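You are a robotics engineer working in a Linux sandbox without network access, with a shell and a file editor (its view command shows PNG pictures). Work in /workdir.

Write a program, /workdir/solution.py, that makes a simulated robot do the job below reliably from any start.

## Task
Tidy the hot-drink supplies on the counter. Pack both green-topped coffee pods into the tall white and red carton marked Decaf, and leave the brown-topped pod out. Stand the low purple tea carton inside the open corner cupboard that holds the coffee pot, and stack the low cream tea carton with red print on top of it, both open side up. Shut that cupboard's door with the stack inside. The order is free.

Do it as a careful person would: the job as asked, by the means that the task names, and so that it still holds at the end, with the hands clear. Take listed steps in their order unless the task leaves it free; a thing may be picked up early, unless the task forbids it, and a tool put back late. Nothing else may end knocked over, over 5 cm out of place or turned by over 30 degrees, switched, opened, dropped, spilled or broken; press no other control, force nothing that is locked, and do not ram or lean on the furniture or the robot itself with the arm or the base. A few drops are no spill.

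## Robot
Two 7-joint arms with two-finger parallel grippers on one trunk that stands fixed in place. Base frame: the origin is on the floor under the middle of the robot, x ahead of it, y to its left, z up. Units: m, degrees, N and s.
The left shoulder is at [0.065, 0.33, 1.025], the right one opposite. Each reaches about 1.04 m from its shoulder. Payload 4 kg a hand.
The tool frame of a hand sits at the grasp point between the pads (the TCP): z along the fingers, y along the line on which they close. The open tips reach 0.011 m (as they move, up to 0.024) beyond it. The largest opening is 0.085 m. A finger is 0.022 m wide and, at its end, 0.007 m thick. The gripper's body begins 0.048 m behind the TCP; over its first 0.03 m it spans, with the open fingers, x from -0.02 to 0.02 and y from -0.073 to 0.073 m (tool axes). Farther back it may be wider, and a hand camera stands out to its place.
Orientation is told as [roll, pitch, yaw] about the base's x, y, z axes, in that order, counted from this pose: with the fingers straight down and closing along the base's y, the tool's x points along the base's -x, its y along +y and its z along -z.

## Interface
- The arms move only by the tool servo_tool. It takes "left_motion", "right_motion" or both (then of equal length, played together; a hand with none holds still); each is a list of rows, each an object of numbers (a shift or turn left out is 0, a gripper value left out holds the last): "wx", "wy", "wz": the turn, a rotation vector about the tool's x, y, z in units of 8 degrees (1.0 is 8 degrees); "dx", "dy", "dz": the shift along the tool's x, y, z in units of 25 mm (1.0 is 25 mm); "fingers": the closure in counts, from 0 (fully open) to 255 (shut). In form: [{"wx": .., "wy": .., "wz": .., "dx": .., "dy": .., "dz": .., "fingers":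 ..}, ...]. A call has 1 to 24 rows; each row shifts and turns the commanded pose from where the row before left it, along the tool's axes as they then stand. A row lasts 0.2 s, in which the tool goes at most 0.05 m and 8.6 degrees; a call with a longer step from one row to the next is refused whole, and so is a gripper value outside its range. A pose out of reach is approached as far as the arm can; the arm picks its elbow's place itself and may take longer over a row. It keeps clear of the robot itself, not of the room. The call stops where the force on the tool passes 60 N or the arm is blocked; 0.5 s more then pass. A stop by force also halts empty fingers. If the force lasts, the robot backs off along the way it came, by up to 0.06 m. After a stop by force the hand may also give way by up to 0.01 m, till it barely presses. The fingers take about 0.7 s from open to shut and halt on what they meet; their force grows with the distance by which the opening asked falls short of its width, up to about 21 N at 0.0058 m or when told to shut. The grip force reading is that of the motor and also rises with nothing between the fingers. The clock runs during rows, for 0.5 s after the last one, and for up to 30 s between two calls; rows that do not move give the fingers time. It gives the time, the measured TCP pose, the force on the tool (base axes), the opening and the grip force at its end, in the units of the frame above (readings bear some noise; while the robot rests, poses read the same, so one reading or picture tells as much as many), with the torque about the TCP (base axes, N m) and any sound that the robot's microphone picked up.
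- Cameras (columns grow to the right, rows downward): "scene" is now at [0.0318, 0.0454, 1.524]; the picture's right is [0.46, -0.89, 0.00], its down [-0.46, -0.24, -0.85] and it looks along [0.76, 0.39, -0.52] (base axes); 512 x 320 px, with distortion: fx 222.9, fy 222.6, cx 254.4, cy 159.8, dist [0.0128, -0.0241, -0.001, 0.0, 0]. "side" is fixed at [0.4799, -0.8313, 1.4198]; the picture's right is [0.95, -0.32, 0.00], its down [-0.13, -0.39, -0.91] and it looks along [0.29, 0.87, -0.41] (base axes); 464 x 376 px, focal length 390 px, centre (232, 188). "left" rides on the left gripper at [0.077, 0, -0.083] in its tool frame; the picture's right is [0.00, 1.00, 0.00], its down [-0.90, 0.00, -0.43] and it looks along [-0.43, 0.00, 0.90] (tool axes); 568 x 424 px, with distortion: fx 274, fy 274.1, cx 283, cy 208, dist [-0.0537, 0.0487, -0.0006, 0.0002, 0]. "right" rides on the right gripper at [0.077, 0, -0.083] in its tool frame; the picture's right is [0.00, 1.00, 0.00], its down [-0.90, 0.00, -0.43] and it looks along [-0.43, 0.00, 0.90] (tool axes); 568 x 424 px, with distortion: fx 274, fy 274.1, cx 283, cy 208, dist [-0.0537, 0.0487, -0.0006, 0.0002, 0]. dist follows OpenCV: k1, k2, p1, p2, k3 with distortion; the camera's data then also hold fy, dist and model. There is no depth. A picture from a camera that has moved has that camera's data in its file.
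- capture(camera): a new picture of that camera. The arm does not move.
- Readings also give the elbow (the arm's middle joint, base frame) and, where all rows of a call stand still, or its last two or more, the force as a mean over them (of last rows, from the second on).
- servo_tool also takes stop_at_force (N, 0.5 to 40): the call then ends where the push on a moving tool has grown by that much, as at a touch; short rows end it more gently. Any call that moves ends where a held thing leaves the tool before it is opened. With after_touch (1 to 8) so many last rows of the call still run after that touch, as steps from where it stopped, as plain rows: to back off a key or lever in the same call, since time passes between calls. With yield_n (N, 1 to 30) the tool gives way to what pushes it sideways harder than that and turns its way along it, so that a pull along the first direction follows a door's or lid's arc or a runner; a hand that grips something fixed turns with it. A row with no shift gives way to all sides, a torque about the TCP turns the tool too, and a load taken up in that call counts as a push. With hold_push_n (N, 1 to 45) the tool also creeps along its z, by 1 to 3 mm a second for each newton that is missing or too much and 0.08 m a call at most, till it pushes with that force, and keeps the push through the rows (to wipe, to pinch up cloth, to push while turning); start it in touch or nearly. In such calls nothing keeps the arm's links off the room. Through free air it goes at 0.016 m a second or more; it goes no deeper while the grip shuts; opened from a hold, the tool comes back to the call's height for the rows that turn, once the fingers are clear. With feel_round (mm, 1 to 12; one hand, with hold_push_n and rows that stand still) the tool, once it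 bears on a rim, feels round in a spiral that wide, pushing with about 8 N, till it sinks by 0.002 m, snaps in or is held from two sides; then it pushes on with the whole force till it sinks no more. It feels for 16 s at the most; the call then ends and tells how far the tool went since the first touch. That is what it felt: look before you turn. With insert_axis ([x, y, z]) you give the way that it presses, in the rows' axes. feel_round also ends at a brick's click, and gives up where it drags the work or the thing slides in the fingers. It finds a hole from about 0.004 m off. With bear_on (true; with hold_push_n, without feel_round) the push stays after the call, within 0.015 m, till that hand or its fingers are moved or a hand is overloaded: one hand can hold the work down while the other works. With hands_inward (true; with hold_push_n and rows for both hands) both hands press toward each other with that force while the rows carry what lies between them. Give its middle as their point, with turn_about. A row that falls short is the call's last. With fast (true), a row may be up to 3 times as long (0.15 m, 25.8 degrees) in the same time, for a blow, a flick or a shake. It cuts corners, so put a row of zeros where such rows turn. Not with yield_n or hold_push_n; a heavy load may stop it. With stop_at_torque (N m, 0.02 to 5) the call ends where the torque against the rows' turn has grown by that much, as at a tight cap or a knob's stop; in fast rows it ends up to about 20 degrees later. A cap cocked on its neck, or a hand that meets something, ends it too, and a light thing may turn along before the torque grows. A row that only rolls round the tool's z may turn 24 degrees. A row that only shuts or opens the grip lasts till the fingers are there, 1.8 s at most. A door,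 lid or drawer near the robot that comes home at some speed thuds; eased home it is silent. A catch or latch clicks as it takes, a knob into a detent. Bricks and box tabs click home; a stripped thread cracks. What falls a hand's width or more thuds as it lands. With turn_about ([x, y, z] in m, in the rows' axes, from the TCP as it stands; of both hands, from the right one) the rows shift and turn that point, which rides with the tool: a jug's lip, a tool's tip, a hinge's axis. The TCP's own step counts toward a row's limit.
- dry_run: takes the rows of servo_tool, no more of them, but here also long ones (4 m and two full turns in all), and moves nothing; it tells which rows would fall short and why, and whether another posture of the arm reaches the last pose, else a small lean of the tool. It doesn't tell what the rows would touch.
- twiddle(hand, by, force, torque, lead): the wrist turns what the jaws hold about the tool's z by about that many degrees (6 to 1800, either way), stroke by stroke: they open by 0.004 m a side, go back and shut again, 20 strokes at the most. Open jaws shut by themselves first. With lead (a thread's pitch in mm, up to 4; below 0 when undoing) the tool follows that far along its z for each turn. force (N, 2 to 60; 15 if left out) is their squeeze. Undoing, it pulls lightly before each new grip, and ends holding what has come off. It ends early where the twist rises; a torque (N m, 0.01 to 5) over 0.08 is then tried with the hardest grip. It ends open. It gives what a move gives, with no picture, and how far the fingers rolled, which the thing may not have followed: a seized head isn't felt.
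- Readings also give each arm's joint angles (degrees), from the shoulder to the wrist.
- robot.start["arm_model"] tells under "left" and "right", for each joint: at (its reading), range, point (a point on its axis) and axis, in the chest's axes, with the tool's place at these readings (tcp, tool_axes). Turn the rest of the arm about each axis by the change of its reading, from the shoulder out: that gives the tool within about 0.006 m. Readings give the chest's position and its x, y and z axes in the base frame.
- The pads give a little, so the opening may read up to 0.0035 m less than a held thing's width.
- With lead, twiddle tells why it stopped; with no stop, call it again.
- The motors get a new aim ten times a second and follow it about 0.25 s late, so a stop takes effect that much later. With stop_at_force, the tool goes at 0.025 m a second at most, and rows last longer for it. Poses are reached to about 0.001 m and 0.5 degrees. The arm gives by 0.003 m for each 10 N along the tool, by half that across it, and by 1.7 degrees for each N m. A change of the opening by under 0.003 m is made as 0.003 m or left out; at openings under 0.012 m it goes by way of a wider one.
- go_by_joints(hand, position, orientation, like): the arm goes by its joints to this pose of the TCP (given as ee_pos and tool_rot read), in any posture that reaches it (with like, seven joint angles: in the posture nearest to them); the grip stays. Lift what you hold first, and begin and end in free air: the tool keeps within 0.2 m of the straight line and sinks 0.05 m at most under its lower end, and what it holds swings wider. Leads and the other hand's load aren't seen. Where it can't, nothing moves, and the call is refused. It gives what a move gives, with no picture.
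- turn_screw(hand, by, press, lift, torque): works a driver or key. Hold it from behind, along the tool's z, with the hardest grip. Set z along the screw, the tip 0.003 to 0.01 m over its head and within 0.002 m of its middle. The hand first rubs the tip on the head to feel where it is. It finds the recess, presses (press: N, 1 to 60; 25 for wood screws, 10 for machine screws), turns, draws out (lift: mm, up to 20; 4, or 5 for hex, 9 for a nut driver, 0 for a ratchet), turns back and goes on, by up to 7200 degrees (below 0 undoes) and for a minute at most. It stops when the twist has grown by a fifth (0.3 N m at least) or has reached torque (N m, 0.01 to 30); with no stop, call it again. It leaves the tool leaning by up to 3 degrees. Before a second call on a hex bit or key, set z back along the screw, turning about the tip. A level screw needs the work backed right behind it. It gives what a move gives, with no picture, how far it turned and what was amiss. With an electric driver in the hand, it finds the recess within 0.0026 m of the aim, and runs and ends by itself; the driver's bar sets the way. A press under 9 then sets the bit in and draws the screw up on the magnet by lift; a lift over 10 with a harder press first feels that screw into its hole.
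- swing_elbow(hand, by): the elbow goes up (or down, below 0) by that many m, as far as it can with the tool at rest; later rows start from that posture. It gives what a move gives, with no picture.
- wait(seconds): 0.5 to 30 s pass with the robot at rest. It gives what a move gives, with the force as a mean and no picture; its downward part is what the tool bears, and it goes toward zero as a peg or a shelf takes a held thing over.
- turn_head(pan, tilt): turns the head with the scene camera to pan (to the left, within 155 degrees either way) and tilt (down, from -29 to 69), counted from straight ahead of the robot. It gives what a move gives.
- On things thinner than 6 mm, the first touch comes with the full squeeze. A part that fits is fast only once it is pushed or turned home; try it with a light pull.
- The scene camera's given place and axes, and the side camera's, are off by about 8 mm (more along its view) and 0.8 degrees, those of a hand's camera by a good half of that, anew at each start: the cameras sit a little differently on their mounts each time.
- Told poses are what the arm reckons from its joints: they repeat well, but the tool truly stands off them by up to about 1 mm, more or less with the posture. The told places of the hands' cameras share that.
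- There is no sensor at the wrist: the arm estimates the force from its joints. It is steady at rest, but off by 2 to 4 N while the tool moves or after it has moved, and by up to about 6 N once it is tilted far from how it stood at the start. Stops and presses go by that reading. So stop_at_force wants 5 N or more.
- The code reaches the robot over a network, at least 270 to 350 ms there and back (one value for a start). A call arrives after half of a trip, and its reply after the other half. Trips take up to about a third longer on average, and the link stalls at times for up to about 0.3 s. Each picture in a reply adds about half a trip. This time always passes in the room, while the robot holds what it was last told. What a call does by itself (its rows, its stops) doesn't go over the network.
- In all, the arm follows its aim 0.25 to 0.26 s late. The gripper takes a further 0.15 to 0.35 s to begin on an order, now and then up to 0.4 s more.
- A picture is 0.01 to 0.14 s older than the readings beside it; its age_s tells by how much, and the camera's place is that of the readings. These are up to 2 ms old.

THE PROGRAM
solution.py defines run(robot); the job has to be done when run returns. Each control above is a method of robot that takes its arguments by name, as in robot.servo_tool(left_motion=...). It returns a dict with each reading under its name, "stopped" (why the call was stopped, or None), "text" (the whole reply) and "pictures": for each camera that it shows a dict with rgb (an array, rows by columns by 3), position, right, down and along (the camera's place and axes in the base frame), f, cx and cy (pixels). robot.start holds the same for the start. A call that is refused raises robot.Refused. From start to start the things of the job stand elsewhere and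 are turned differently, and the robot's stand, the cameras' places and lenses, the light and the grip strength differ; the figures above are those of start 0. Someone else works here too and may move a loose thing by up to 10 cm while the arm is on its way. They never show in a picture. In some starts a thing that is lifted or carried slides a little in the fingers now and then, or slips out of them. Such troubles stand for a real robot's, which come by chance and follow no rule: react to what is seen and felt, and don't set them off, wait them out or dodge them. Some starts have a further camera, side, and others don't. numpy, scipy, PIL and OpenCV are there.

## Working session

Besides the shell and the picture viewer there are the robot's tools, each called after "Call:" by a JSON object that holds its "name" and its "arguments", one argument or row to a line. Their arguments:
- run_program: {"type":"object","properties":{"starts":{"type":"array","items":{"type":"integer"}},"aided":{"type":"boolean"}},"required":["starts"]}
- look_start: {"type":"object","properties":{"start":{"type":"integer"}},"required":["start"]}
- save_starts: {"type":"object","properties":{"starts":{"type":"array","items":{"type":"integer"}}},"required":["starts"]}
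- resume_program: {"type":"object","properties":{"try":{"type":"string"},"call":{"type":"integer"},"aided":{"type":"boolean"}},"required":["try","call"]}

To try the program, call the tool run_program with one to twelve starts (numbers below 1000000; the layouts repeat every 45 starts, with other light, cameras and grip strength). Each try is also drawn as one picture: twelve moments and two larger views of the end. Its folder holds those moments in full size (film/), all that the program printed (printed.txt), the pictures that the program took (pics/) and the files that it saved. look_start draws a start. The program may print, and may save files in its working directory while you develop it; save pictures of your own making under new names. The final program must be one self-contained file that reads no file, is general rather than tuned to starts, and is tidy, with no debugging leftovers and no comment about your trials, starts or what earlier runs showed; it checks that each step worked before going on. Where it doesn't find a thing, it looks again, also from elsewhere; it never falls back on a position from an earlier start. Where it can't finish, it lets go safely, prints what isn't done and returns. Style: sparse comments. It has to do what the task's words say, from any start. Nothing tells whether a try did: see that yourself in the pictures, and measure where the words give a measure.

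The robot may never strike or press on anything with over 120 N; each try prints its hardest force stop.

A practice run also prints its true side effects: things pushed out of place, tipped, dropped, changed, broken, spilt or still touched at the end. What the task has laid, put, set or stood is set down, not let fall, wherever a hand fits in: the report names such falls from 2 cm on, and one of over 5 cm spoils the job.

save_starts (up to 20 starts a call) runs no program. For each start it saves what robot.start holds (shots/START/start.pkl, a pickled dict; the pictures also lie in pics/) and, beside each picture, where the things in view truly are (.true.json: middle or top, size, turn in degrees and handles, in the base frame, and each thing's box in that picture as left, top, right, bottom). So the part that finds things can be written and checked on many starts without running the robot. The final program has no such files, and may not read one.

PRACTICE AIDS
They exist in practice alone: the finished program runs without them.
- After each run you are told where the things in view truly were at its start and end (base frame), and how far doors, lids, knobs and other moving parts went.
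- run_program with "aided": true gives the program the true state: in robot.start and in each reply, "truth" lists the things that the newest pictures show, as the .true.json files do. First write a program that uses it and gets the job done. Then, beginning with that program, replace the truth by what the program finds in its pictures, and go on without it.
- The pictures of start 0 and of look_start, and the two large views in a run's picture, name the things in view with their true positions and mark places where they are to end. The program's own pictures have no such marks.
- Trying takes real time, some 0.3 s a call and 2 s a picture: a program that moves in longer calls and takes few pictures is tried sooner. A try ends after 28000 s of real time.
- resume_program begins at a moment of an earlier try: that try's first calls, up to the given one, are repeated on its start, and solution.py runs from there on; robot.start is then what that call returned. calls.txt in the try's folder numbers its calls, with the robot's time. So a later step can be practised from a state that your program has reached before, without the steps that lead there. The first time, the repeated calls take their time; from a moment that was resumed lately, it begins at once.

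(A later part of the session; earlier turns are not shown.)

Call:
{"name": "run_program", "arguments": {
  "starts": [1,5,7,11,14,26],
  "aided": true
}}

```text
start 1: the program ran to its end; ended at 418 s after 156 calls; force stops 0; side effects: none; picture: runs/022_start1/film.png
truly, at the start (base frame, m): decaf coffee pod middle [0.548, -0.235, 0.91], turned -140.0 degrees; coffee pod box middle [0.903, -0.041, 0.965], turned 73.0 degrees; decaf coffee pod middle [0.841, -0.26, 0.91], turned -67.0 degrees; tea box middle [0.887, 0.144, 0.929], turned 170.0 degrees; appliance garage top [0.757, 0.724, 0.91], turned -45.0 degrees; tea box middle [0.657, 0.002, 0.929], turned 133.0 degrees; appliance garage door middle [0.338, 0.585, 1.098], turned to 95.0 degrees (shut 0.0, open 95.0); microwave start button middle [0.326, 0.547, 1.385], slid to -0.0 (shut 0.0, open 0.002); microwave stop button middle [0.282, 0.547, 1.385], slid to -0.0 (shut 0.0, open 0.002); microwave time dial middle [0.304, 0.538, 1.507], turned to 0.0 degrees (shut 0.0, open 330.0)
truly, at the end (base frame, m): decaf coffee pod middle [0.888, -0.05, 0.953], turned -102.0 degrees; coffee pod box middle [0.904, -0.041, 0.965], turned 73.0 degrees; decaf coffee pod middle [0.897, -0.038, 0.913], turned -36.0 degrees; tea box middle [0.734, 0.627, 0.947], turned -135.0 degrees; appliance garage top [0.757, 0.724, 0.91], turned -45.0 degrees; tea box middle [0.734, 0.626, 1.028], turned -136.0 degrees; appliance garage door middle [0.616, 0.583, 1.098], turned to -0.0 degrees (shut 0.0, open 95.0); microwave start button middle [0.326, 0.547, 1.385], slid to -0.0 (shut 0.0, open 0.002); microwave stop button middle [0.282, 0.547, 1.385], slid to -0.0 (shut 0.0, open 0.002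); microwave time dial middle [0.304, 0.538, 1.507], turned to 0.0 degrees (shut 0.0, open 330.0); microwave door middle [0.024, 0.563, 1.5], turned to 0.0 degrees (shut 0.0, open 100.0)
truly, parts that move: appliance garage door turns from 0 (shut) to 95 (open) degrees: 95 at the start, -0 to 95 on the way, -0 at the end; microwave start button slides from 0 (shut) to 2 (open) mm: -0 at the start, -0 to -0 on the way, -0 at the end; microwave stop button slides from 0 (shut) to 2 (open) mm: -0 at the start, -0 to -0 on the way, -0 at the end; microwave time dial turns from 0 (shut) to 330 (open) degrees: 0 at the start, 0 to 0 on the way, 0 at the end; utensil cabinet top drawer slides from 0 (shut) to 390 (open) mm: 0 at the start, 0 to 0 on the way, 0 at the end; microwave door turns from 0 (shut) to 100 (open) degrees: 0 at the start, 0 to 0 on the way, 0 at the end; gas range front left knob turns from 0 (shut) to 160 (open) degrees: 0 at the start, 0 to 0 on the way, 0 at the end; corner cabinet drawer slides from 0 (shut) to 380 (open) mm: 0 at the start, 0 to 0 on the way, 0 at the end
low decaf m1.1 e[ 1 -2  0]0 
[44 t140 r296]    heard thud
[47 t144 r303]    follow decaf m4.1 e[ 1 -2  0]0 
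[47 t144 r305] move green pod IntoDecaf left 20 0.078 0.46
[50 t152 r316]    follow green m8.7 e[-1 -1  0] 
[52 t154 r319]    follow green m6.2 e[-1 -1  0] 
[54 t158 r325]    follow green m6.6 e[-1 -1  0] 
[56 t161 r330]    squeeze 0.0484 17.1
[58 t163 r339]    hold s0.45 e[-1 -1  1] F17 slid 0 turned 0
[60 t169 r353]    hold s0.39 e[-1 -1  0] F18 slid 0 turned 0
[60 t169 r353]    follow decaf m1.8 e[ 1 -4  0]0 
[62 t173 r365]    hold s0.46 e[ 0 -1  1] F17 slid 1 turned 0
[62 t173 r365]    low merit decaf 0.3 e[ 1 -4  0]0
[62 t173 r365]    follow decaf m0.3 e[ 1 -4  0]0 
[64 t179 r375]    descend None
[65 t179 r376]    hold s0.44 e[ 0 -1  0] F17 slid 1 turned 0
[65 t179 r377]    low merit decaf 0.0 e[ 1 -4  0]0
[65 t179 r377]    follow decaf m0.0 e[ 1 -4  0]0 
[66 t181 r382]    heard thud
[69 t185 r389]    follow decaf m3.8 e[ 0 -3  0]0 
[69 t185 r390] move purple carton OnShelf left 46 0.085 0.34
[72 t192 r402]    follow purple m8.0 e[0 0 0]-0 
[74 t194 r406]    follow purple m5.6 e[0 0 0]-0 
[76 t198 r412]    follow purple m4.3 e[0 0 0]-0 
[78 t202 r417]    squeeze 0.0636 16.6
[80 t204 r423]    hold s0.44 e[-1  0 -5]0 F16 slid 5 turned 2
[82 t210 r438]    hold s0.36 e[ 0  0 -5]0 F16 slid 5 turned 2
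[84 t215 r452]    hold s0.34 e[ 1  0 -5]-0 F16 slid 6 turned 1
[86 t221 r463]    descend -8
[90 t227 r476]    follow purple m7.7 e[-1 -2  2]-0 
[90 t227 r477] move cream carton OnPurple left 39 0.085 0.46
[92 t234 r490]    follow cream m5.1 e[-1 -2  0]0 
[94 t236 r494]    follow cream m5.5 e[-1 -2  0]0 
[96 t240 r500]    follow cream m2.4 e[-1 -2  0]0 
[98 t244 r506]    squeeze 0.0644 17.7
[100 t246 r511]    hold s0.48 e[-1 -1  0]-0 F18 slid 1 turned 0
[103 t255 r531]    hold s0.38 e[ 0 -1 -1]-0 F17 slid 1 turned 0
[105 t259 r538]    hold s0.37 e[ 0 -1  1]-1 F18 slid 0 turned 0
[106 t262 r544]    follow purple m6.9 e[-1 -3  2]-1 
[108 t266 r554]    hold s0.36 e[ 0 -1  0]0 F17 slid 1 turned 0
[110 t271 r563]    descend 1
[114 t278 r574]    follow cream m8.0 e[ 0 -1 -1]1 
[136 t341 r661] stock 9 views; decaf [ 0.44 -0.27  0.96] e[ 0 -2  0]-0; purple [0.27 0.4  0.95] e[-1 -3  2]-0; cream [0.27 0.4  1.03] e[ 1  0 -1]0; brown [ 0.25 -0.57  0.91] e[-1 -1  0]
[137 t348 r670] door left [0.   1.21 0.35 1.4  1.12 0.6  0.1  0.8  0.81]
[147 t383 r728]    heard click
[148 t385 r732] door at 0.0
[154 t407 r766] door seen 0.008726646259971648
Done.
[156 t418 r785] end

start 5: the program ran to its end; ended at 640 s after 254 calls; force stops 0; side effects: none; picture: runs/022_start5/film.png
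truly, at the start (base frame, m): decaf coffee pod middle [0.702, 0.016, 0.91], turned 72.0 degrees; coffee pod box middle [0.873, -0.327, 0.965], turned -31.0 degrees; decaf coffee pod middle [0.57, -0.126, 0.91], turned 54.0 degrees; tea box middle [0.903, 0.026, 0.929], turned -76.0 degrees; appliance garage top [0.807, 0.775, 0.91], turned -45.0 degrees; tea box middle [0.592, 0.173, 0.929], turned -145.0 degrees; appliance garage door middle [0.388, 0.635, 1.098], turned to 95.0 degrees (shut 0.0, open 95.0); gas range front left knob middle [0.505, -0.533, 0.803], turned to 0.0 degrees (shut 0.0, open 160.0)
truly, at the end (base frame, m): decaf coffee pod middle [0.863, -0.324, 0.913], turned -38.0 degrees; coffee pod box middle [0.873, -0.327, 0.965], turned -31.0 degrees; decaf coffee pod middle [0.874, -0.322, 0.952], turned -69.0 degrees; tea box middle [0.783, 0.68, 0.947], turned 45.0 degrees; appliance garage top [0.807, 0.775, 0.91], turned -45.0 degrees; tea box middle [0.782, 0.678, 1.028], turned -135.0 degrees; appliance garage door middle [0.666, 0.633, 1.098], turned to -0.0 degrees (shut 0.0, open 95.0); microwave stop button middle [0.331, 0.597, 1.385], slid to -0.0 (shut 0.0, open 0.002); microwave door middle [0.074, 0.613, 1.5], turned to 0.0 degrees (shut 0.0, open 100.0)
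truly, parts that move: appliance garage door turns from 0 (shut) to 95 (open) degrees: 95 at the start, -0 to 95 on the way, -0 at the end; gas range front left knob turns from 0 (shut) to 160 (open) degrees: 0 at the start, 0 to 0 on the way, 0 at the end; utensil cabinet top drawer slides from 0 (shut) to 390 (open) mm: 0 at the start, 0 to 0 on the way, 0 at the end; microwave door turns from 0 (shut) to 100 (open) degrees: 0 at the start, 0 to 0 on the way, 0 at the end; corner cabinet drawer slides from 0 (shut) to 380 (open) mm: 0 at the start, 0 to 0 on the way, 0 at the end; utensil cabinet middle drawer slides from 0 (shut) to 390 (open) mm: 0 at the start, 0 to 0 on the way, 0 at the end; microwave stop button slides from 0 (shut) to 2 (open) mm: -0 at the start, -0 to -0 on the way, -0 at the end
 
[122 t325 r606]    squeeze 0.0019 28.3
[124 t327 r611]    hold s0.36 e[-1  1  0]-0 tilt3 F28 slid 4 turned 1
[127 t333 r625]    hold s0.30 e[ 0  0 -1]0 tilt3 F28 slid 5 turned 1
[129 t335 r631]    hold s0.30 e[0 0 0]-0 tilt3 F28 slid 5 turned 1
[132 t342 r642]    descend 4
[136 t346 r649]    follow purple m2.9 e[0 0 0]0 
[136 t346 r650] move purple carton OnShelf left 46 0.085 0.54
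[139 t355 r662]    follow purple m6.7 e[-2  1  0]0 
[141 t357 r665]    follow purple m5.4 e[-2  1  0]0 
[143 t361 r670]    follow purple m3.3 e[-2  1  0]0 
[145 t365 r676]    squeeze 0.0643 12.9
[147 t367 r681]    hold s0.43 e[-2  1 -4]0 F12 slid 4 turned 1
[150 t377 r701]    hold s0.33 e[ 0 -1 -3]-0 F13 slid 4 turned 1
[152 t383 r713]    hold s0.31 e[2 1 5]0 tilt8 F12 slid 11 turned 7
[154 t388 r722]    descend -4
[158 t395 r733]    follow purple m6.4 e[1 0 2]-1 
[158 t395 r733] move cream carton OnPurple left 39 0.085 0.21
[160 t401 r743]    follow cream m7.5 e[1 0 0]-0 
[162 t404 r747]    follow cream m6.4 e[1 0 0]-0 
[164 t408 r752]    follow cream m2.8 e[1 0 0]-0 
[166 t412 r758]    squeeze 0.0646 13.1
[168 t414 r763]    hold s0.43 e[ 1  0 -2]-0 F12 slid 2 turned 1
the left arm was stopped in row 16 (left hand): the held thing left the tool; the commanded pose is now the measured one
[194 t483 r869] stock 9 views; decaf [ 0.36 -0.61  0.96] e[ 1 -1  0]-0; purple [0.27 0.4  0.95] e[0 2 2]-0; brown [ 0.25 -0.65  0.91] e[ 0 -1  0]; cream [0.15 0.16 0.93] e[0 0 0]-0
[194 t483 r870] move cream carton OnPurple left 39 0.085 0.08
[196 t493 r884]    follow cream m7.3 e[1 0 0]-0 
[198 t496 r888]    follow cream m6.3 e[1 0 0]-0 
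[200 t499 r895]    follow cream m1.7 e[1 0 0]-0 
[202 t503 r901]    squeeze 0.0646 12.8
[204 t505 r907]    hold s0.44 e[ 0  0 -2]0 F13 slid 3 turned 1
[206 t509 r917]    hold s0.40 e[2 2 1]-0 tilt5 F13 slid 7 turned 3
[208 t512 r926]    hold s0.39 e[2 1 0]-0 tilt5 F13 slid 8 turned 4
[209 t516 r932]    follow purple m6.0 e[0 1 2]0 
[211 t520 r943]    hold s0.36 e[2 3 0]0 tilt5 F12 slid 8 turned 4
[213 t525 r952]    descend -2
[217 t532 r962]    follow cream m8.6 e[ 2  2 -1]0 
[238 t584 r1046] stock 9 views; decaf [ 0.36 -0.61  0.96] e[1 0 0]0; purple [0.27 0.4  0.95] e[-3 -2  2]0; brown [ 0.25 -0.65  0.91] e[1 0 0]; cream [0.27 0.4  1.03] e[ 1  4 -1]1
[239 t592 r1058] door left [0.   1.21 0.35 1.4  1.12 0.6  0.1  0.4  0.78]
[249 t628 r1123]    heard click
[250 t630 r1127] door at 0.0
[253 t634 r1137] door seen 0.008726646259971648
Done.
[254 t640 r1145] end

start 7: the program ran to its end; ended at 425 s after 168 calls; force stops 0; side effects: none; picture: runs/022_start7/film.png
truly, at the start (base frame, m): decaf coffee pod middle [0.518, 0.048, 0.91], turned -103.0 degrees; coffee pod box middle [0.838, -0.107, 0.965], turned -29.0 degrees; decaf coffee pod middle [0.703, -0.117, 0.91], turned 60.0 degrees; tea box middle [0.771, 0.093, 0.929], turned -48.0 degrees; appliance garage top [0.757, 0.724, 0.91], turned -45.0 degrees; tea box middle [0.602, 0.159, 0.929], turned 85.0 degrees; appliance garage door middle [0.338, 0.585, 1.098], turned to 95.0 degrees (shut 0.0, open 95.0); microwave start button middle [0.326, 0.547, 1.385], slid to -0.0 (shut 0.0, open 0.002); microwave stop button middle [0.282, 0.547, 1.385], slid to -0.0 (shut 0.0, open 0.002); microwave time dial middle [0.304, 0.538, 1.507], turned to 0.0 degrees (shut 0.0, open 330.0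)
truly, at the end (base frame, m): decaf coffee pod middle [0.827, -0.101, 0.953], turned 103.0 degrees; coffee pod box middle [0.838, -0.107, 0.965], turned -29.0 degrees; decaf coffee pod middle [0.836, -0.102, 0.913], turned 27.0 degrees; tea box middle [0.74, 0.631, 0.947], turned 43.0 degrees; appliance garage top [0.757, 0.724, 0.91], turned -45.0 degrees; tea box middle [0.74, 0.63, 1.028], turned -137.0 degrees; appliance garage door middle [0.616, 0.583, 1.098], turned to -0.0 degrees (shut 0.0, open 95.0); microwave start button middle [0.326, 0.547, 1.385], slid to -0.0 (shut 0.0, open 0.002); microwave stop button middle [0.282, 0.547, 1.385], slid to -0.0 (shut 0.0, open 0.002); microwave time dial middle [0.304, 0.538, 1.507], turned to 0.0 degrees (shut 0.0, open 330.0); microwave door middle [0.024, 0.563, 1.5], turned to 0.0 degrees (shut 0.0, open 100.0)
truly, parts that move: appliance garage door turns from 0 (shut) to 95 (open) degrees: 95 at the start, -0 to 95 on the way, -0 at the end; microwave start button slides from 0 (shut) to 2 (open) mm: -0 at the start, -0 to -0 on the way, -0 at the end; microwave stop button slides from 0 (shut) to 2 (open) mm: -0 at the start, -0 to -0 on the way, -0 at the end; microwave time dial turns from 0 (shut) to 330 (open) degrees: 0 at the start, 0 to 0 on the way, 0 at the end; corner cabinet drawer slides from 0 (shut) to 380 (open) mm: 0 at the start, 0 to 0 on the way, 0 at the end; utensil cabinet top drawer slides from 0 (shut) to 390 (open) mm: 0 at the start, 0 to 0 on the way, 0 at the end; microwave door turns from 0 (shut) to 100 (open) degrees: 0 at the start, 0 to 0 on the way, 0 at the end; gas range front left knob turns from 0 (shut) to 160 (open) degrees: 0 at the start, 0 to 0 on the way,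 0 at the end
t146 r298]    follow green m7.9 e[0 0 0] 
[52 t148 r304]    follow green m5.7 e[0 0 0] 
[52 t148 r305]    WATCH [('decaf', 'e[0 0 0]1'), ('purple', 'e[1 1 0]0'), ('cream', 'e[3 0 0]-1'), ('brown', 'e[1 0 0]'), ('green', 'e[0 0 0]')]
[53 t151 r310] move green pod IntoDecaf left 20 0.078 0.37
[55 t153 r315]    follow green m7.9 e[1 0 0] 
[57 t156 r320]    follow green m5.6 e[1 0 0] 
[59 t160 r327]    follow green m5.7 e[1 0 0] 
[61 t164 r332]    squeeze 0.0483 20.0
[63 t166 r339]    hold s0.41 e[0 0 0] F20 slid 1 turned 0
[65 t172 r356]    hold s0.44 e[0 0 0] F20 slid 1 turned 0
[65 t172 r356]    follow decaf m3.4 e[0 0 0]1 
[67 t176 r367]    hold s0.47 e[ 0  0 -1] F19 slid 1 turned 0
[67 t176 r367]    follow decaf m1.8 e[0 0 0]1 
[69 t182 r381]    descend None
[70 t182 r382]    hold s0.43 e[ 0  0 -1] F20 slid 1 turned 0
[70 t182 r383]    follow decaf m1.9 e[0 0 0]1 
[74 t189 r395]    follow decaf m5.8 e[0 0 0]1 
[74 t189 r396] move purple carton OnShelf left 46 0.085 0.43
[79 t201 r419]    follow purple m5.2 e[1 1 0]1 
[81 t204 r424]    follow purple m8.1 e[1 1 0]1 
[83 t207 r431]    follow purple m4.8 e[1 1 0]1 
[85 t212 r436]    squeeze 0.0643 11.6
[87 t214 r443]    hold s0.47 e[1 0 0]1 F12 slid 1 turned 0
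[96 t228 r480]    hold s0.29 e[-1  1  0]1 F11 slid 1 turned 0
[98 t234 r496]    hold s0.29 e[-1  0 -1]1 F12 slid 2 turned 0
[100 t239 r506]    descend -3
[104 t246 r518]    follow purple m7.5 e[-1  1  2]1 
[104 t246 r519] move cream carton OnPurple left 39 0.085 0.76
[107 t262 r541]    follow cream m7.4 e[0 0 0]-1 
[109 t264 r545]    follow cream m5.8 e[0 0 0]-1 
[111 t267 r552]    follow cream m4.3 e[0 0 0]-1 
[113 t272 r558]    squeeze 0.0646 12.3
[115 t274 r566]    hold s0.51 e[0 0 0]0 F12 slid 1 turned 0
[118 t284 r588]    hold s0.38 e[ 1  1 -1]1 F12 slid 1 turned 0
[120 t288 r596]    hold s0.37 e[ 0  1 -1]1 F13 slid 1 turned 0
[121 t291 r602]    follow purple m6.6 e[0 0 2]0 
[123 t295 r613]    hold s0.37 e[ 0  1 -2]0 F13 slid 2 turned 0
[125 t300 r621]    descend -1
[129 t307 r632]    follow cream m8.8 e[ 1  1 -1]-0 
[134 t325 r656]    travel missed right servo_tool None
[152 t370 r719] stock 9 views; decaf [ 0.39 -0.34  0.96] e[1 0 0]1; purple [0.27 0.4  0.95] e[ 0 -3  2]-0; cream [0.27 0.4  1.03] e[ 1  3 -1]1; brown [ 0.26 -0.45  0.91] e[1 0 0]
[153 t377 r728] door left [0.   1.21 0.35 1.4  1.12 0.6  0.1  0.4  0.71]
[163 t412 r787]    heard click
[164 t414 r790] door at 0.0
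[167 t419 r798] door seen 0.026179938779914945
Done.
[168 t425 r805] end

start 11: the program ran to its end; ended at 429 s after 177 calls; force stops 0; side effects: none; picture: runs/022_start11/film.png
truly, at the start (base frame, m): decaf coffee pod middle [0.605, -0.221, 0.91], turned 51.0 degrees; coffee pod box middle [0.765, -0.075, 0.965], turned -80.0 degrees; decaf coffee pod middle [0.573, -0.309, 0.91], turned -135.0 degrees; tea box middle [0.904, 0.038, 0.929], turned -25.0 degrees; appliance garage top [0.757, 0.775, 0.91], turned -45.0 degrees; tea box middle [0.809, 0.215, 0.929], turned -90.0 degrees; appliance garage door middle [0.338, 0.635, 1.098], turned to 95.0 degrees (shut 0.0, open 95.0); microwave stop button middle [0.281, 0.597, 1.385], slid to -0.0 (shut 0.0, open 0.002); microwave start button middle [0.325, 0.597, 1.385], slid to -0.0 (shut 0.0, open 0.002)
truly, at the end (base frame, m): decaf coffee pod middle [0.759, -0.076, 0.913], turned 155.0 degrees; coffee pod box middle [0.765, -0.075, 0.965], turned -80.0 degrees; decaf coffee pod middle [0.758, -0.08, 0.954], turned -67.0 degrees; tea box middle [0.734, 0.678, 0.947], turned 45.0 degrees; appliance garage top [0.757, 0.775, 0.91], turned -45.0 degrees; tea box middle [0.733, 0.676, 1.028], turned -135.0 degrees; appliance garage door middle [0.616, 0.633, 1.098], turned to -0.0 degrees (shut 0.0, open 95.0); microwave start button middle [0.325, 0.597, 1.385], slid to -0.0 (shut 0.0, open 0.002); microwave stop button middle [0.281, 0.597, 1.385], slid to -0.0 (shut 0.0, open 0.002)
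truly, parts that move: appliance garage door turns from 0 (shut) to 95 (open) degrees: 95 at the start, -0 to 95 on the way, -0 at the end; microwave stop button slides from 0 (shut) to 2 (open) mm: -0 at the start, -0 to -0 on the way, -0 at the end; microwave start button slides from 0 (shut) to 2 (open) mm: -0 at the start, -0 to -0 on the way, -0 at the end; utensil cabinet top drawer slides from 0 (shut) to 390 (open) mm: 0 at the start, 0 to 0 on the way, 0 at the end; microwave door turns from 0 (shut) to 100 (open) degrees: 0 at the start, 0 to 0 on the way, 0 at the end; gas range front left knob turns from 0 (shut) to 160 (open) degrees: 0 at the start, 0 to 0 on the way, 0 at the end; corner cabinet drawer slides from 0 (shut) to 380 (open) mm: 0 at the start, 0 to 0 on the way, 0 at the end; utensil cabinet middle drawer slides from 0 (shut) to 390 (open) mm: 0 at the start, 0 to 0 on the way, 0 at the end
lid 1 turned 0
[60 t166 r332]    hold s0.46 e[-1  0  0] F18 slid 1 turned 0
[60 t166 r332]    follow decaf m4.0 e[-2  1  0]1 
[62 t169 r341]    hold s0.41 e[-1  0  1] F18 slid 1 turned 0
[62 t169 r341]    follow decaf m2.5 e[-2  1  0]1 
[64 t174 r351]    descend None
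[65 t174 r353]    hold s0.38 e[-1  0  1] F18 slid 1 turned 0
[65 t174 r353]    follow decaf m2.6 e[-2  1  0]1 
[66 t177 r359]    heard thud
[69 t181 r367]    follow decaf m4.1 e[-2  1  0]1 
[69 t181 r368] move purple carton OnShelf left 46 0.085 0.98
[72 t188 r380]    follow purple m7.7 e[0 0 0]0 
[74 t191 r383]    follow purple m5.8 e[0 0 0]0 
[76 t194 r390]    follow purple m5.0 e[0 0 0]0 
[78 t198 r395]    squeeze 0.0636 14.2
[80 t200 r401]    hold s0.41 e[0 0 0]0 F14 slid 2 turned 0
[83 t208 r420]    hold s0.32 e[-1  0 -3]0 F13 slid 3 turned 1
[85 t214 r432]    hold s0.32 e[ 0  0 -4]-0 F14 slid 3 turned 1
[87 t219 r441]    descend -6
[91 t225 r453]    follow purple m7.0 e[-2 -1  2]0 
[91 t225 r454] move cream carton OnWorktop left 60 0.04 1.15
[94 t233 r466]    follow cream m4.4 e[0 0 0]0 
[96 t235 r469]    follow cream m5.4 e[0 0 0]0 
[98 t239 r475]    follow cream m4.3 e[0 0 0]0 
[99 t242 r478]    squeeze 0.0031 35.2
[101 t244 r484]    hold s0.35 e[ 0 -1  1]-1 F36 slid 1 turned 0
[105 t252 r504]    hold s0.29 e[-2  0 25]-1 tilt7 F27 slid 23 turned 24
[107 t254 r510]    hold s0.27 e[ 0  0 23]-0 tilt5 F34 slid 22 turned 24
[110 t260 r519]    descend 18
[114 t264 r526]    follow cream m7.7 e[3 1 0]0 
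[114 t264 r527] move cream carton OnPurple left 39 0.085 0.52
[118 t276 r543]    follow cream m5.8 e[-1 -1  0]0 
[120 t278 r546]    follow cream m5.6 e[-1 -1  0]0 
[122 t282 r552]    follow cream m2.6 e[-1 -1  0]0 
[124 t286 r556]    squeeze 0.0644 18.5
[126 t288 r562]    hold s0.41 e[-1  0 -1]1 F17 slid 1 turned 0
[128 t294 r574]    hold s0.41 e[-1  0 -2]0 F17 slid 2 turned 0
[130 t297 r582]    hold s0.38 e[-1 -1 -2]0 F17 slid 2 turned 1
[131 t300 r587]    follow purple m6.6 e[-1 -2  2]-0 
[133 t305 r597]    hold s0.41 e[ 0  0 -2]-0 F17 slid 2 turned 1
[135 t310 r607]    descend -2
[139 t317 r617]    follow cream m8.5 e[ 0  0 -1]-0 
[161 t375 r698] stock 9 views; decaf [ 0.3  -0.35  0.96] e[1 1 0]0; purple [0.27 0.4  0.95] e[-5 -4  2]0; cream [0.27 0.4  1.03] e[ 0  1 -1]-0; brown [ 0.25 -0.49  0.91] e[0 1 0]
[162 t381 r706] door left [0.   1.21 0.35 1.2  1.12 0.6  0.1  0.4  0.77]
[172 t416 r766]    heard click
[173 t418 r770] door at 0.0
[176 t423 r778] door seen 0.0
Done.
[177 t428 r785] end

start 14: the program ran to its end; ended at 672 s after 266 calls; force stops 0; side effects: none; picture: runs/022_start14/film.png
truly, at the start (base frame, m): decaf coffee pod middle [0.559, 0.112, 0.91], turned 177.0 degrees; coffee pod box middle [0.784, -0.107, 0.965], turned 102.0 degrees; decaf coffee pod middle [0.571, -0.107, 0.91], turned -48.0 degrees; tea box middle [0.772, 0.225, 0.929], turned 86.0 degrees; appliance garage top [0.757, 0.775, 0.91], turned -45.0 degrees; tea box middle [0.9, 0.149, 0.929], turned 41.0 degrees; appliance garage door middle [0.338, 0.635, 1.098], turned to 95.0 degrees (shut 0.0, open 95.0); microwave start button middle [0.325, 0.597, 1.385], slid to -0.0 (shut 0.0, open 0.002); microwave stop button middle [0.281, 0.597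, 1.385], slid to -0.0 (shut 0.0, open 0.002); microwave time dial middle [0.303, 0.588, 1.507], turned to 0.0 degrees (shut 0.0, open 330.0)
truly, at the end (base frame, m): decaf coffee pod middle [0.779, -0.116, 0.954], turned -179.0 degrees; coffee pod box middle [0.784, -0.107, 0.965], turned 102.0 degrees; decaf coffee pod middle [0.782, -0.112, 0.913], turned -30.0 degrees; tea box middle [0.732, 0.679, 0.947], turned 44.0 degrees; appliance garage top [0.757, 0.775, 0.91], turned -45.0 degrees; tea box middle [0.726, 0.672, 1.027], turned 44.0 degrees; appliance garage door middle [0.616, 0.633, 1.098], turned to -0.0 degrees (shut 0.0, open 95.0); microwave start button middle [0.325, 0.597, 1.385], slid to -0.0 (shut 0.0, open 0.002); microwave stop button middle [0.281, 0.597, 1.385], slid to -0.0 (shut 0.0, open 0.002); microwave time dial middle [0.303, 0.588, 1.507], turned to 0.0 degrees (shut 0.0, open 330.0); microwave door middle [0.024, 0.613, 1.5], turned to 0.0 degrees (shut 0.0, open 100.0)
truly, parts that move: appliance garage door turns from 0 (shut) to 95 (open) degrees: 95 at the start, -0 to 95 on the way, -0 at the end; microwave start button slides from 0 (shut) to 2 (open) mm: -0 at the start, -0 to -0 on the way, -0 at the end; microwave stop button slides from 0 (shut) to 2 (open) mm: -0 at the start, -0 to -0 on the way, -0 at the end; microwave time dial turns from 0 (shut) to 330 (open) degrees: 0 at the start, 0 to 0 on the way, 0 at the end; utensil cabinet top drawer slides from 0 (shut) to 390 (open) mm: 0 at the start, 0 to 0 on the way, 0 at the end; microwave door turns from 0 (shut) to 100 (open) degrees: 0 at the start, 0 to 0 on the way, 0 at the end; gas range front left knob turns from 0 (shut) to 160 (open) degrees: 0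 at the start, 0 to 0 on the way, 0 at the end; corner cabinet drawer slides from 0 (shut) to 380 (open) mm: 0 at the start, 0 to 0 on the way, 0 at the end
7] stock 9 views; decaf [ 0.33 -0.38  0.96] e[0 0 0]0; cream [ 0.44 -0.13  0.93] e[-2  0  0]-0; brown [ 0.31 -0.53  0.91] e[-1  1  0]; purple [0.17 0.2  0.93] e[-1 -2  0]0
[129 t306 r617] move purple carton OnShelf left 39 0.085 0.14
[131 t315 r630]    follow purple m6.5 e[ 0 -1  0]0 
[133 t318 r633]    follow purple m5.1 e[ 0 -1  0]0 
[135 t321 r639]    follow purple m5.1 e[ 0 -1  0]0 
[137 t325 r644]    squeeze 0.064 12.0
[139 t327 r649]    hold s0.42 e[ 1 -1 -4]1 F12 slid 5 turned 1
the left arm was stopped in row 4 (left hand): the held thing left the tool; the commanded pose is now the measured one
[165 t394 r746] stock 9 views; decaf [ 0.33 -0.38  0.96] e[0 0 0]0; cream [ 0.44 -0.13  0.93] e[-2  0  0]-0; brown [ 0.31 -0.53  0.91] e[-2  0  0]; purple [0.16 0.22 0.93] e[-1 -1  0]0
[165 t394 r746] move purple carton OnShelf left 39 0.085 0.11
[167 t404 r760]    follow purple m6.7 e[ 0 -1  0]-0 
[169 t407 r764]    follow purple m5.1 e[ 0 -1  0]-0 
[171 t410 r770]    follow purple m3.4 e[ 0 -1  0]-0 
[173 t414 r775]    squeeze 0.064 12.8
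[175 t416 r781]    hold s0.46 e[ 1 -1 -3]-0 F13 slid 4 turned 1
[177 t419 r787]    hold s0.46 e[ 0  0 -2]-0 F12 slid 4 turned 1
[179 t425 r800]    hold s0.44 e[ 1 -1 -3]0 F12 slid 4 turned 1
[181 t430 r808]    descend -5
[185 t437 r820]    follow purple m7.4 e[-2 -1  2]1 
[185 t437 r821] move cream carton OnPurple left 25 0.085 0.64
[188 t446 r834]    follow cream m5.2 e[-1 -1  0]-0 
[190 t448 r837]    follow cream m5.2 e[-1 -1  0]-0 
[192 t452 r844]    follow cream m3.7 e[-1 -1  0]-0 
[194 t456 r849]    squeeze 0.0643 16.6
[196 t457 r854]    hold s0.45 e[-1 -1 -1]-0 F16 slid 2 turned 0
[199 t466 r875]    hold s0.43 e[-2 -1  0]-1 F16 slid 2 turned 0
[201 t470 r884]    hold s0.44 e[-1 -1 -1]-1 F16 slid 2 turned 0
[202 t473 r889]    follow purple m7.3 e[-1 -3  2]1 
[204 t477 r900]    hold s0.37 e[ 6  5 -3]0 tilt7 F16 slid 15 turned 4
[206 t482 r910]    descend -8
[210 t489 r923]    follow cream m6.9 e[-1 -1  0]0 
[232 t543 r1020] stock 9 views; decaf [ 0.33 -0.38  0.96] e[0 0 0]0; cream [0.26 0.39 1.03] e[-1  0  0]1; brown [ 0.31 -0.53  0.91] e[-2  1  0]
[250 t605 r1128] stock 16 views; decaf [ 0.33 -0.38  0.96] e[0 0 0]0; cream [0.26 0.39 1.03] e[-1  0  0]1; brown [ 0.31 -0.53  0.91] e[-2  1  0]; purple [0.27 0.4  0.95] e[-2  0  2]2
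[251 t624 r1157] door left [0.   1.21 0.35 1.2  1.12 0.6  0.1  0.4  0.77]
[261 t659 r1226]    heard click
[262 t661 r1230] door at 0.0
[265 t666 r1239] door seen 0.0
Done.
[266 t672 r1247] end

start 26: the program ran to its end; ended at 776 s after 297 calls; force stops 0; side effects: none; picture: runs/022_start26/film.png
truly, at the start (base frame, m): decaf coffee pod middle [0.573, -0.25, 0.91], turned -38.0 degrees; coffee pod box middle [0.811, -0.019, 0.965], turned 34.0 degrees; decaf coffee pod middle [0.543, -0.074, 0.91], turned -30.0 degrees; tea box middle [0.91, 0.07, 0.929], turned -90.0 degrees; appliance garage top [0.757, 0.724, 0.91], turned -45.0 degrees; tea box middle [0.705, 0.149, 0.929], turned 67.0 degrees; appliance garage door middle [0.338, 0.585, 1.098], turned to 95.0 degrees (shut 0.0, open 95.0); microwave start button middle [0.326, 0.547, 1.385], slid to -0.0 (shut 0.0, open 0.002)
truly, at the end (base frame, m): decaf coffee pod middle [0.805, -0.01, 0.913], turned -36.0 degrees; coffee pod box middle [0.811, -0.019, 0.965], turned 34.0 degrees; decaf coffee pod middle [0.813, -0.019, 0.952], turned -99.0 degrees; tea box middle [0.735, 0.629, 0.947], turned -135.0 degrees; appliance garage top [0.757, 0.724, 0.91], turned -45.0 degrees; tea box middle [0.732, 0.626, 1.028], turned 45.0 degrees; appliance garage door middle [0.616, 0.583, 1.098], turned to -0.0 degrees (shut 0.0, open 95.0); microwave start button middle [0.326, 0.547, 1.385], slid to -0.0 (shut 0.0, open 0.002); microwave door middle [0.024, 0.563, 1.5], turned to 0.0 degrees (shut 0.0, open 100.0)
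truly, parts that move: appliance garage door turns from 0 (shut) to 95 (open) degrees: 95 at the start, -0 to 95 on the way, -0 at the end; microwave start button slides from 0 (shut) to 2 (open) mm: -0 at the start, -0 to -0 on the way, -0 at the end; corner cabinet drawer slides from 0 (shut) to 380 (open) mm: 0 at the start, 0 to 0 on the way, 0 at the end; utensil cabinet top drawer slides from 0 (shut) to 390 (open) mm: 0 at the start, 0 to 0 on the way, 0 at the end; microwave door turns from 0 (shut) to 100 (open) degrees: 0 at the start, 0 to 0 on the way, 0 at the end; gas range front left knob turns from 0 (shut) to 160 (open) degrees: 0 at the start, 0 to 0 on the way, 0 at the end; utensil cabinet middle drawer slides from 0 (shut) to 390 (open) mm: 0 at the start, 0 to 0 on the way, 0 at the end

[148 t365 r716]    hold s0.35 e[ 1  2 -2]0 F16 slid 5 turned 1
[150 t370 r727]    hold s0.35 e[ 0  2 -2]0 F16 slid 5 turned 1
[152 t376 r735]    descend -6
[156 t382 r746]    follow purple m7.4 e[ 0 -1  2]1 
[156 t382 r747] move cream carton OnWorktop right 39 0.085 0.45
[160 t398 r769]    follow cream m7.1 e[ 1 -1  0]1 
[162 t401 r773]    follow cream m4.5 e[ 1 -1  0]1 
[164 t405 r779]    follow cream m2.9 e[ 1 -1  0]1 
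[166 t410 r785]    squeeze 0.064 15.7
the right hand was stopped in row 5 (right hand): the held thing left the tool; the commanded pose is now the measured one
[193 t482 r907] stock 9 views; decaf [ 0.34 -0.25  0.96] e[ 2 -2  0]-1; brown [ 0.32 -0.53  0.91] e[ 2 -2  0]; purple [0.27 0.4  0.95] e[ 0 -2  2]1; cream [ 0.24 -0.09  0.93] e[1 0 0]0
[193 t482 r908] move cream carton OnWorktop right 39 0.085 0.40
[197 t501 r935]    follow cream m7.2 e[ 1 -1  0]0 
[199 t504 r939]    follow cream m6.1 e[ 1 -1  0]0 
[201 t509 r946]    follow cream m2.9 e[ 1 -1  0]0 
[203 t513 r951]    squeeze 0.0637 17.4
[205 t515 r957]    hold s0.45 e[ 1  0 -1]0 F18 slid 3 turned 1
[207 t518 r966]    hold s0.44 e[ 2 -1 -2]-1 F17 slid 3 turned 1
[209 t521 r972]    hold s0.44 e[ 1  0 -2]-0 F17 slid 3 turned 1
[211 t526 r981]    descend -2
[215 t530 r989]    follow cream m6.2 e[ 1 -1  0]-0 
[215 t530 r989] move cream carton OnPurple left 39 0.085 0.34
[219 t546 r1014]    follow cream m6.9 e[0 0 0]-0 
[221 t548 r1017]    follow cream m5.9 e[0 0 0]-0 
[223 t552 r1023]    follow cream m4.1 e[0 0 0]-0 
[225 t555 r1028]    squeeze 0.0637 17.6
[227 t557 r1034]    hold s0.40 e[ 0 -1 -1]-1 F18 slid 2 turned 1
[229 t562 r1048]    hold s0.36 e[ 1 -1 -2]-0 F17 slid 2 turned 1
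[231 t566 r1057]    hold s0.37 e[ 1  0 -2]-0 F18 slid 3 turned 1
[232 t569 r1064]    follow purple m7.6 e[ 0 -2  2]0 
[234 t574 r1076]    hold s0.36 e[ 2  1 -2]-0 tilt3 F18 slid 6 turned 1
[236 t579 r1086]    descend -4
[240 t585 r1097]    follow cream m6.5 e[ 1  1 -1]1 
[263 t642 r1202] stock 9 views; decaf [ 0.34 -0.25  0.96] e[ 1 -1  0]-1; brown [ 0.32 -0.53  0.91] e[ 1 -1  0]; cream [0.27 0.4  1.03] e[ 0  0 -1]1
[281 t705 r1314] stock 16 views; decaf [ 0.34 -0.25  0.96] e[ 2 -2  0]-1; brown [ 0.32 -0.53  0.91] e[ 1 -1  0]; cream [0.27 0.4  1.03] e[ 0  0 -1]1; purple [0.27 0.4  0.95] e[-1 -1  2]1
[282 t724 r1342] door left [0.   1.17 0.55 1.4  1.12 0.6  0.1  1.57 0.79]
[292 t762 r1412]    heard click
[293 t764 r1416] door at 0.0
[296 t771 r1428] door seen 0.017453292519943295
Done.
[297 t776 r1435] end
```

View /workdir/runs/022_start14/film.png

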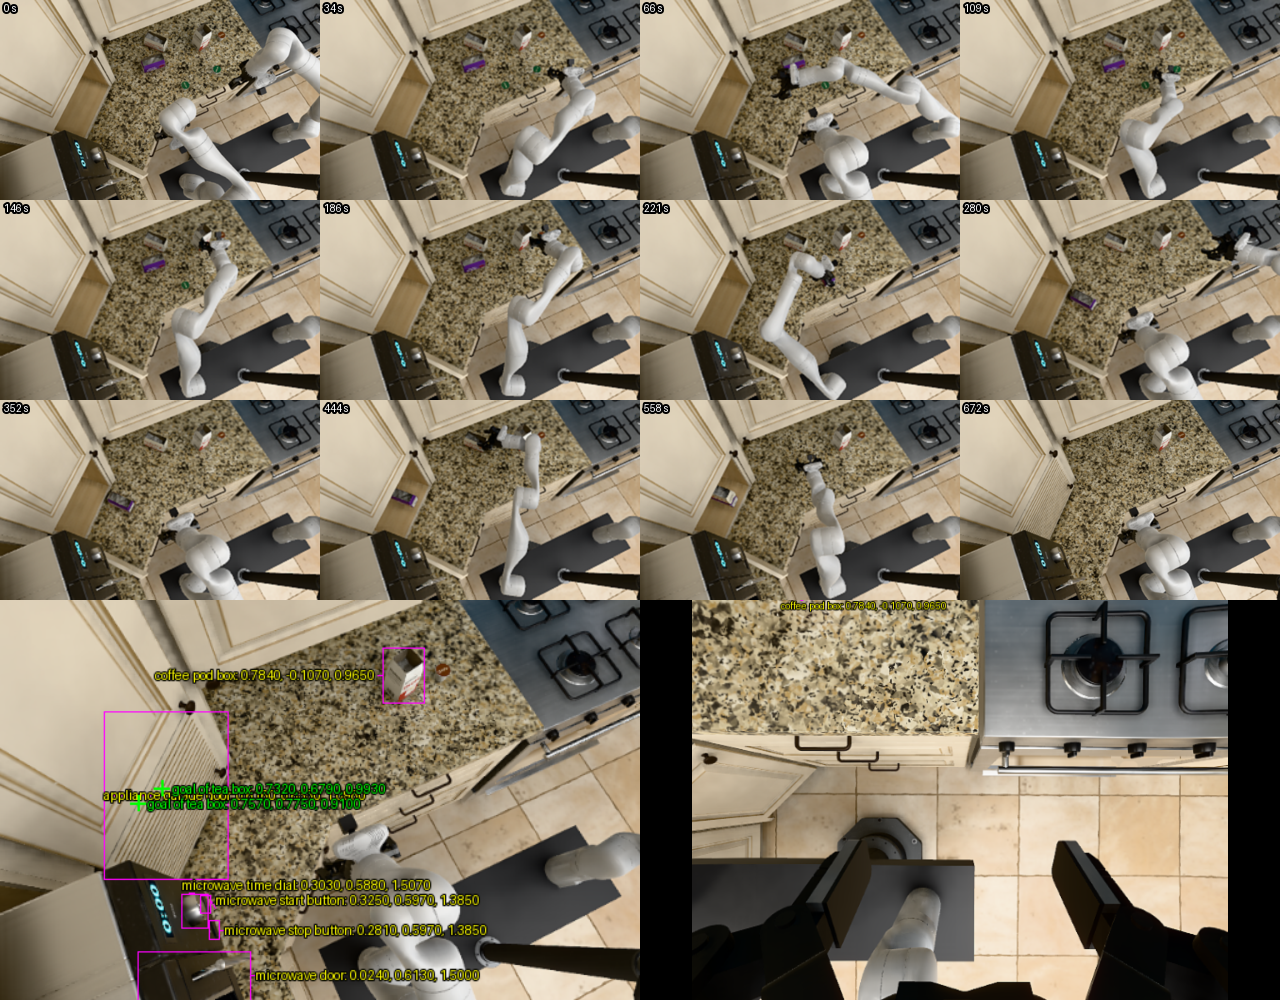

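```bash
cd /workdir; cat rp.py; cat t27.py; head -60 runs/022_start14/printed.txt
```

```text
"""replay: python rp.py run [stop_call] ; with PROF=1 profiles. Leaves job in globals for `exec`ed extra script."""
import os,sys,pickle,time
os.environ['OMP_NUM_THREADS']=os.environ['OPENBLAS_NUM_THREADS']='1'
RUN=sys.argv[1];STOP=int(sys.argv[2]) if len(sys.argv)>2 else 10**9
exec(compile(open(RUN+'/solution.py').read(),RUN+'/solution.py','exec'))
class Stop(BaseException): pass
class Fake:
    class Refused(Exception): pass
    def __init__(s):
        s.start=pickle.load(open(RUN+'/start.pkl','rb'));s.L=pickle.load(open(RUN+'/log.pkl','rb'));s.i=0
    def __getattr__(s,name):
        if name.startswith('_'): raise AttributeError(name)
        def f(**a):
            if s.i>=min(STOP,len(s.L)): raise Stop()
            c,r=s.L[s.i]
            if c!=name: print('DIVERGED',s.i,c,name);raise Stop()
            s.i+=1;return {k:v for k,v in r.items() if k!='args'}
        return f
robot=Fake();job=Job(robot)
def go():
    try: job.tidy()
    except Stop: pass
if os.environ.get('PROF'):
    import cProfile,pstats
    cProfile.run('go()','/tmp/prof');pstats.Stats('/tmp/prof').sort_stats('cumulative').print_stats("solution.py",60)
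else: go()
if len(sys.argv)>3: exec(open(sys.argv[3]).read())
# first stock with present code on logged views
from off import *
for run in sys.argv[1:]:
    st=getstart(run);C=Calibration();V0=mkviews(st,st,C.mounts);L=pickle.load(open(run+'/log.pkl','rb'))[:46];r0=dict(st);V=[]
    for c,r in L:
        r0.update(r)
        if c=='capture': V+=mkviews(st,r0,C.mounts)
    T=truth(int(run.split('start')[-1]));R=world(T);V=V[:9];C.add([v for v in V0 if v.camera in HANDS]+V,R)
    s=Scene(None);s.room=R;s.finder=Finder(R);t=time.time();s.take_stock(V,2);o=''
    for th in s.things:
        tt=min([t for t in T if 'centre' in t],key=lambda t:np.linalg.norm(th.pose.p-t['centre']));Vs=s.finder.unobstructed(th,V,s.besides(th));e=s.finder.evidence(th,Vs)
        o+=' | %s e%.0f m%.1f c%.2f n%d'%(th.kind,1000*np.linalg.norm(th.pose.p-tt['centre']),s.finder.merit(th,Vs,False),e[2],len(Vs))
    print(run[8:],'%.0fs'%(time.time()-t),o,flush=True)
[20 t57 r112] room e [-2.  3.] -0.1
[26 t81 r151] room e [-1.  4.] -0.2
[26 t81 r188] stock 9 views; decaf [ 0.32 -0.38  0.96] e[-1  0  0]0; purple [ 0.31 -0.05  0.93] e[-1  0  0]-1; cream [ 0.44 -0.13  0.93] e[-2  0  0]-1; brown [ 0.31 -0.53  0.91] e[-2  1  0]; green [ 0.11 -0.38  0.91] e[-1  1  0]; green [ 0.1  -0.17  0.91] e[-2  0  0]
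[26 t81 r191] move green pod IntoDecaf left 28 0.078 0.48
[30 t111 r234]    follow green m8.3 e[-2  1  0] 
[32 t113 r237]    follow green m6.0 e[-2  1  0] 
[34 t117 r244]    follow green m5.3 e[-2  1  0] 
[36 t120 r249]    squeeze 0.0484 16.6
[38 t122 r254]    hold s0.46 e[-2  1  0] F16 slid 0 turned 0
[40 t127 r267]    hold s0.46 e[-1  0 -1] F17 slid 0 turned 0
[40 t127 r267]    follow decaf m3.3 e[0 0 0]1 
[42 t131 r278]    hold s0.45 e[-2 -1  0] F17 slid 0 turned 0
[42 t131 r278]    follow decaf m1.9 e[0 0 0]1 
[44 t136 r287]    descend None
[45 t136 r289]    hold s0.44 e[-2  0  0] F17 slid 0 turned 0
[45 t136 r290]    low merit decaf 1.1 e[0 0 0]1
[45 t136 r290]    follow decaf m1.1 e[0 0 0]1 
[46 t139 r296]    heard thud
[49 t143 r305]    follow decaf m5.0 e[0 0 0]1 
[49 t143 r306] move green pod IntoDecaf left 38 0.078 0.35
[52 t150 r318]    follow green m6.5 e[-1  0  0] 
[54 t152 r323]    follow green m5.0 e[-1  0  0] 
[56 t156 r330]    follow green m4.0 e[-1  0  0] 
[58 t159 r335]    squeeze 0.0484 16.0
[60 t161 r340]    hold s0.43 e[-1  1  0] F16 slid 0 turned 0
[62 t166 r359]    hold s0.47 e[-2 -1  0] F16 slid 0 turned 0
[62 t166 r359]    follow decaf m4.4 e[0 0 0]1 
[64 t170 r367]    hold s0.43 e[-1  0  0] F16 slid 1 turned 0
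[64 t170 r367]    follow decaf m1.9 e[0 0 0]1 
[66 t175 r380]    descend None
[67 t175 r382]    hold s0.41 e[-1 -1  0] F16 slid 1 turned 0
[67 t175 r382]    follow decaf m2.9 e[0 0 0]1 
[68 t178 r388]    heard thud
[71 t182 r396]    follow decaf m4.5 e[0 0 0]0 
[71 t182 r398] move purple carton OnWorktop left 60 0.04 1.02
[74 t189 r413]    follow purple m3.2 e[0 1 0]-1 
[76 t192 r418]    follow purple m3.9 e[0 1 0]-1 
[78 t195 r425]    follow purple m4.1 e[0 1 0]-1 
[79 t198 r429]    squeeze 0.0024 38.5
[81 t200 r435]    hold s0.28 e[0 1 0]-1 tilt3 F38 slid 3 turned 1
[83 t205 r449]    hold s0.19 e[-1 -1  3]-1 tilt4 F39 slid 2 turned 1
[85 t208 r456]    hold s0.19 e[0 0 3]-1 tilt4 F38 slid 1 turned 1
[88 t214 r468]    descend 7
[92 t218 r476]    follow purple m3.3 e[0 1 0]-1 
[92 t218 r477] move purple carton OnShelf left 39 0.085 0.54
[95 t227 r491]    follow purple m8.4 e[-1  0  0]0 
[97 t229 r495]    follow purple m5.5 e[-1  0  0]0 
[99 t233 r501]    follow purple m4.4 e[-1  0  0]0 
[101 t237 r506]    squeeze 0.064 11.8
[103 t239 r512]    hold s0.45 e[-1  0  0]0 F12 slid 1 turned 0
the left arm was stopped (left hand): the held thing left the tool; the commanded pose is now the measured one
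[129 t306 r617] stock 9 views; decaf [ 0.33 -0.38  0.96] e[0 0 0]0; cream [ 0.44 -0.13  0.93] e[-2  0  0]-0; brown [ 0.31 -0.53  0.91] e[-1  1  0]; purple [0.17 0.2  0.93] e[-1 -2  0]0
[129 t306 r617] move purple carton OnShelf left 39 0.085 0.14
[131 t315 r630]    follow purple m6.5 e[ 0 -1  0]0 
[133 t318 r633]    follow purple m5.1 e[ 0 -1  0]0 
[135 t321 r639]    follow purple m5.1 e[ 0 -1  0]0 
[137 t325 r644]    squeeze 0.064 12.0
[139 t327 r649]    hold s0.42 e[ 1 -1 -4]1 F12 slid 5 turned 1
the left arm was stopped in row 4 (left hand): the held thing left the tool; the commanded pose is now the measured one
[165 t394 r746] stock 9 views; decaf [ 0.33 -0.38  0.96] e[0 0 0]0; cream [ 0.44 -0.13  0.93] e[-2  0  0]-0; brown [ 0.31 -0.53  0.91] e[-2  0  0]; purple [0.16 0.22 0.93] e[-1 -1  0]0
```

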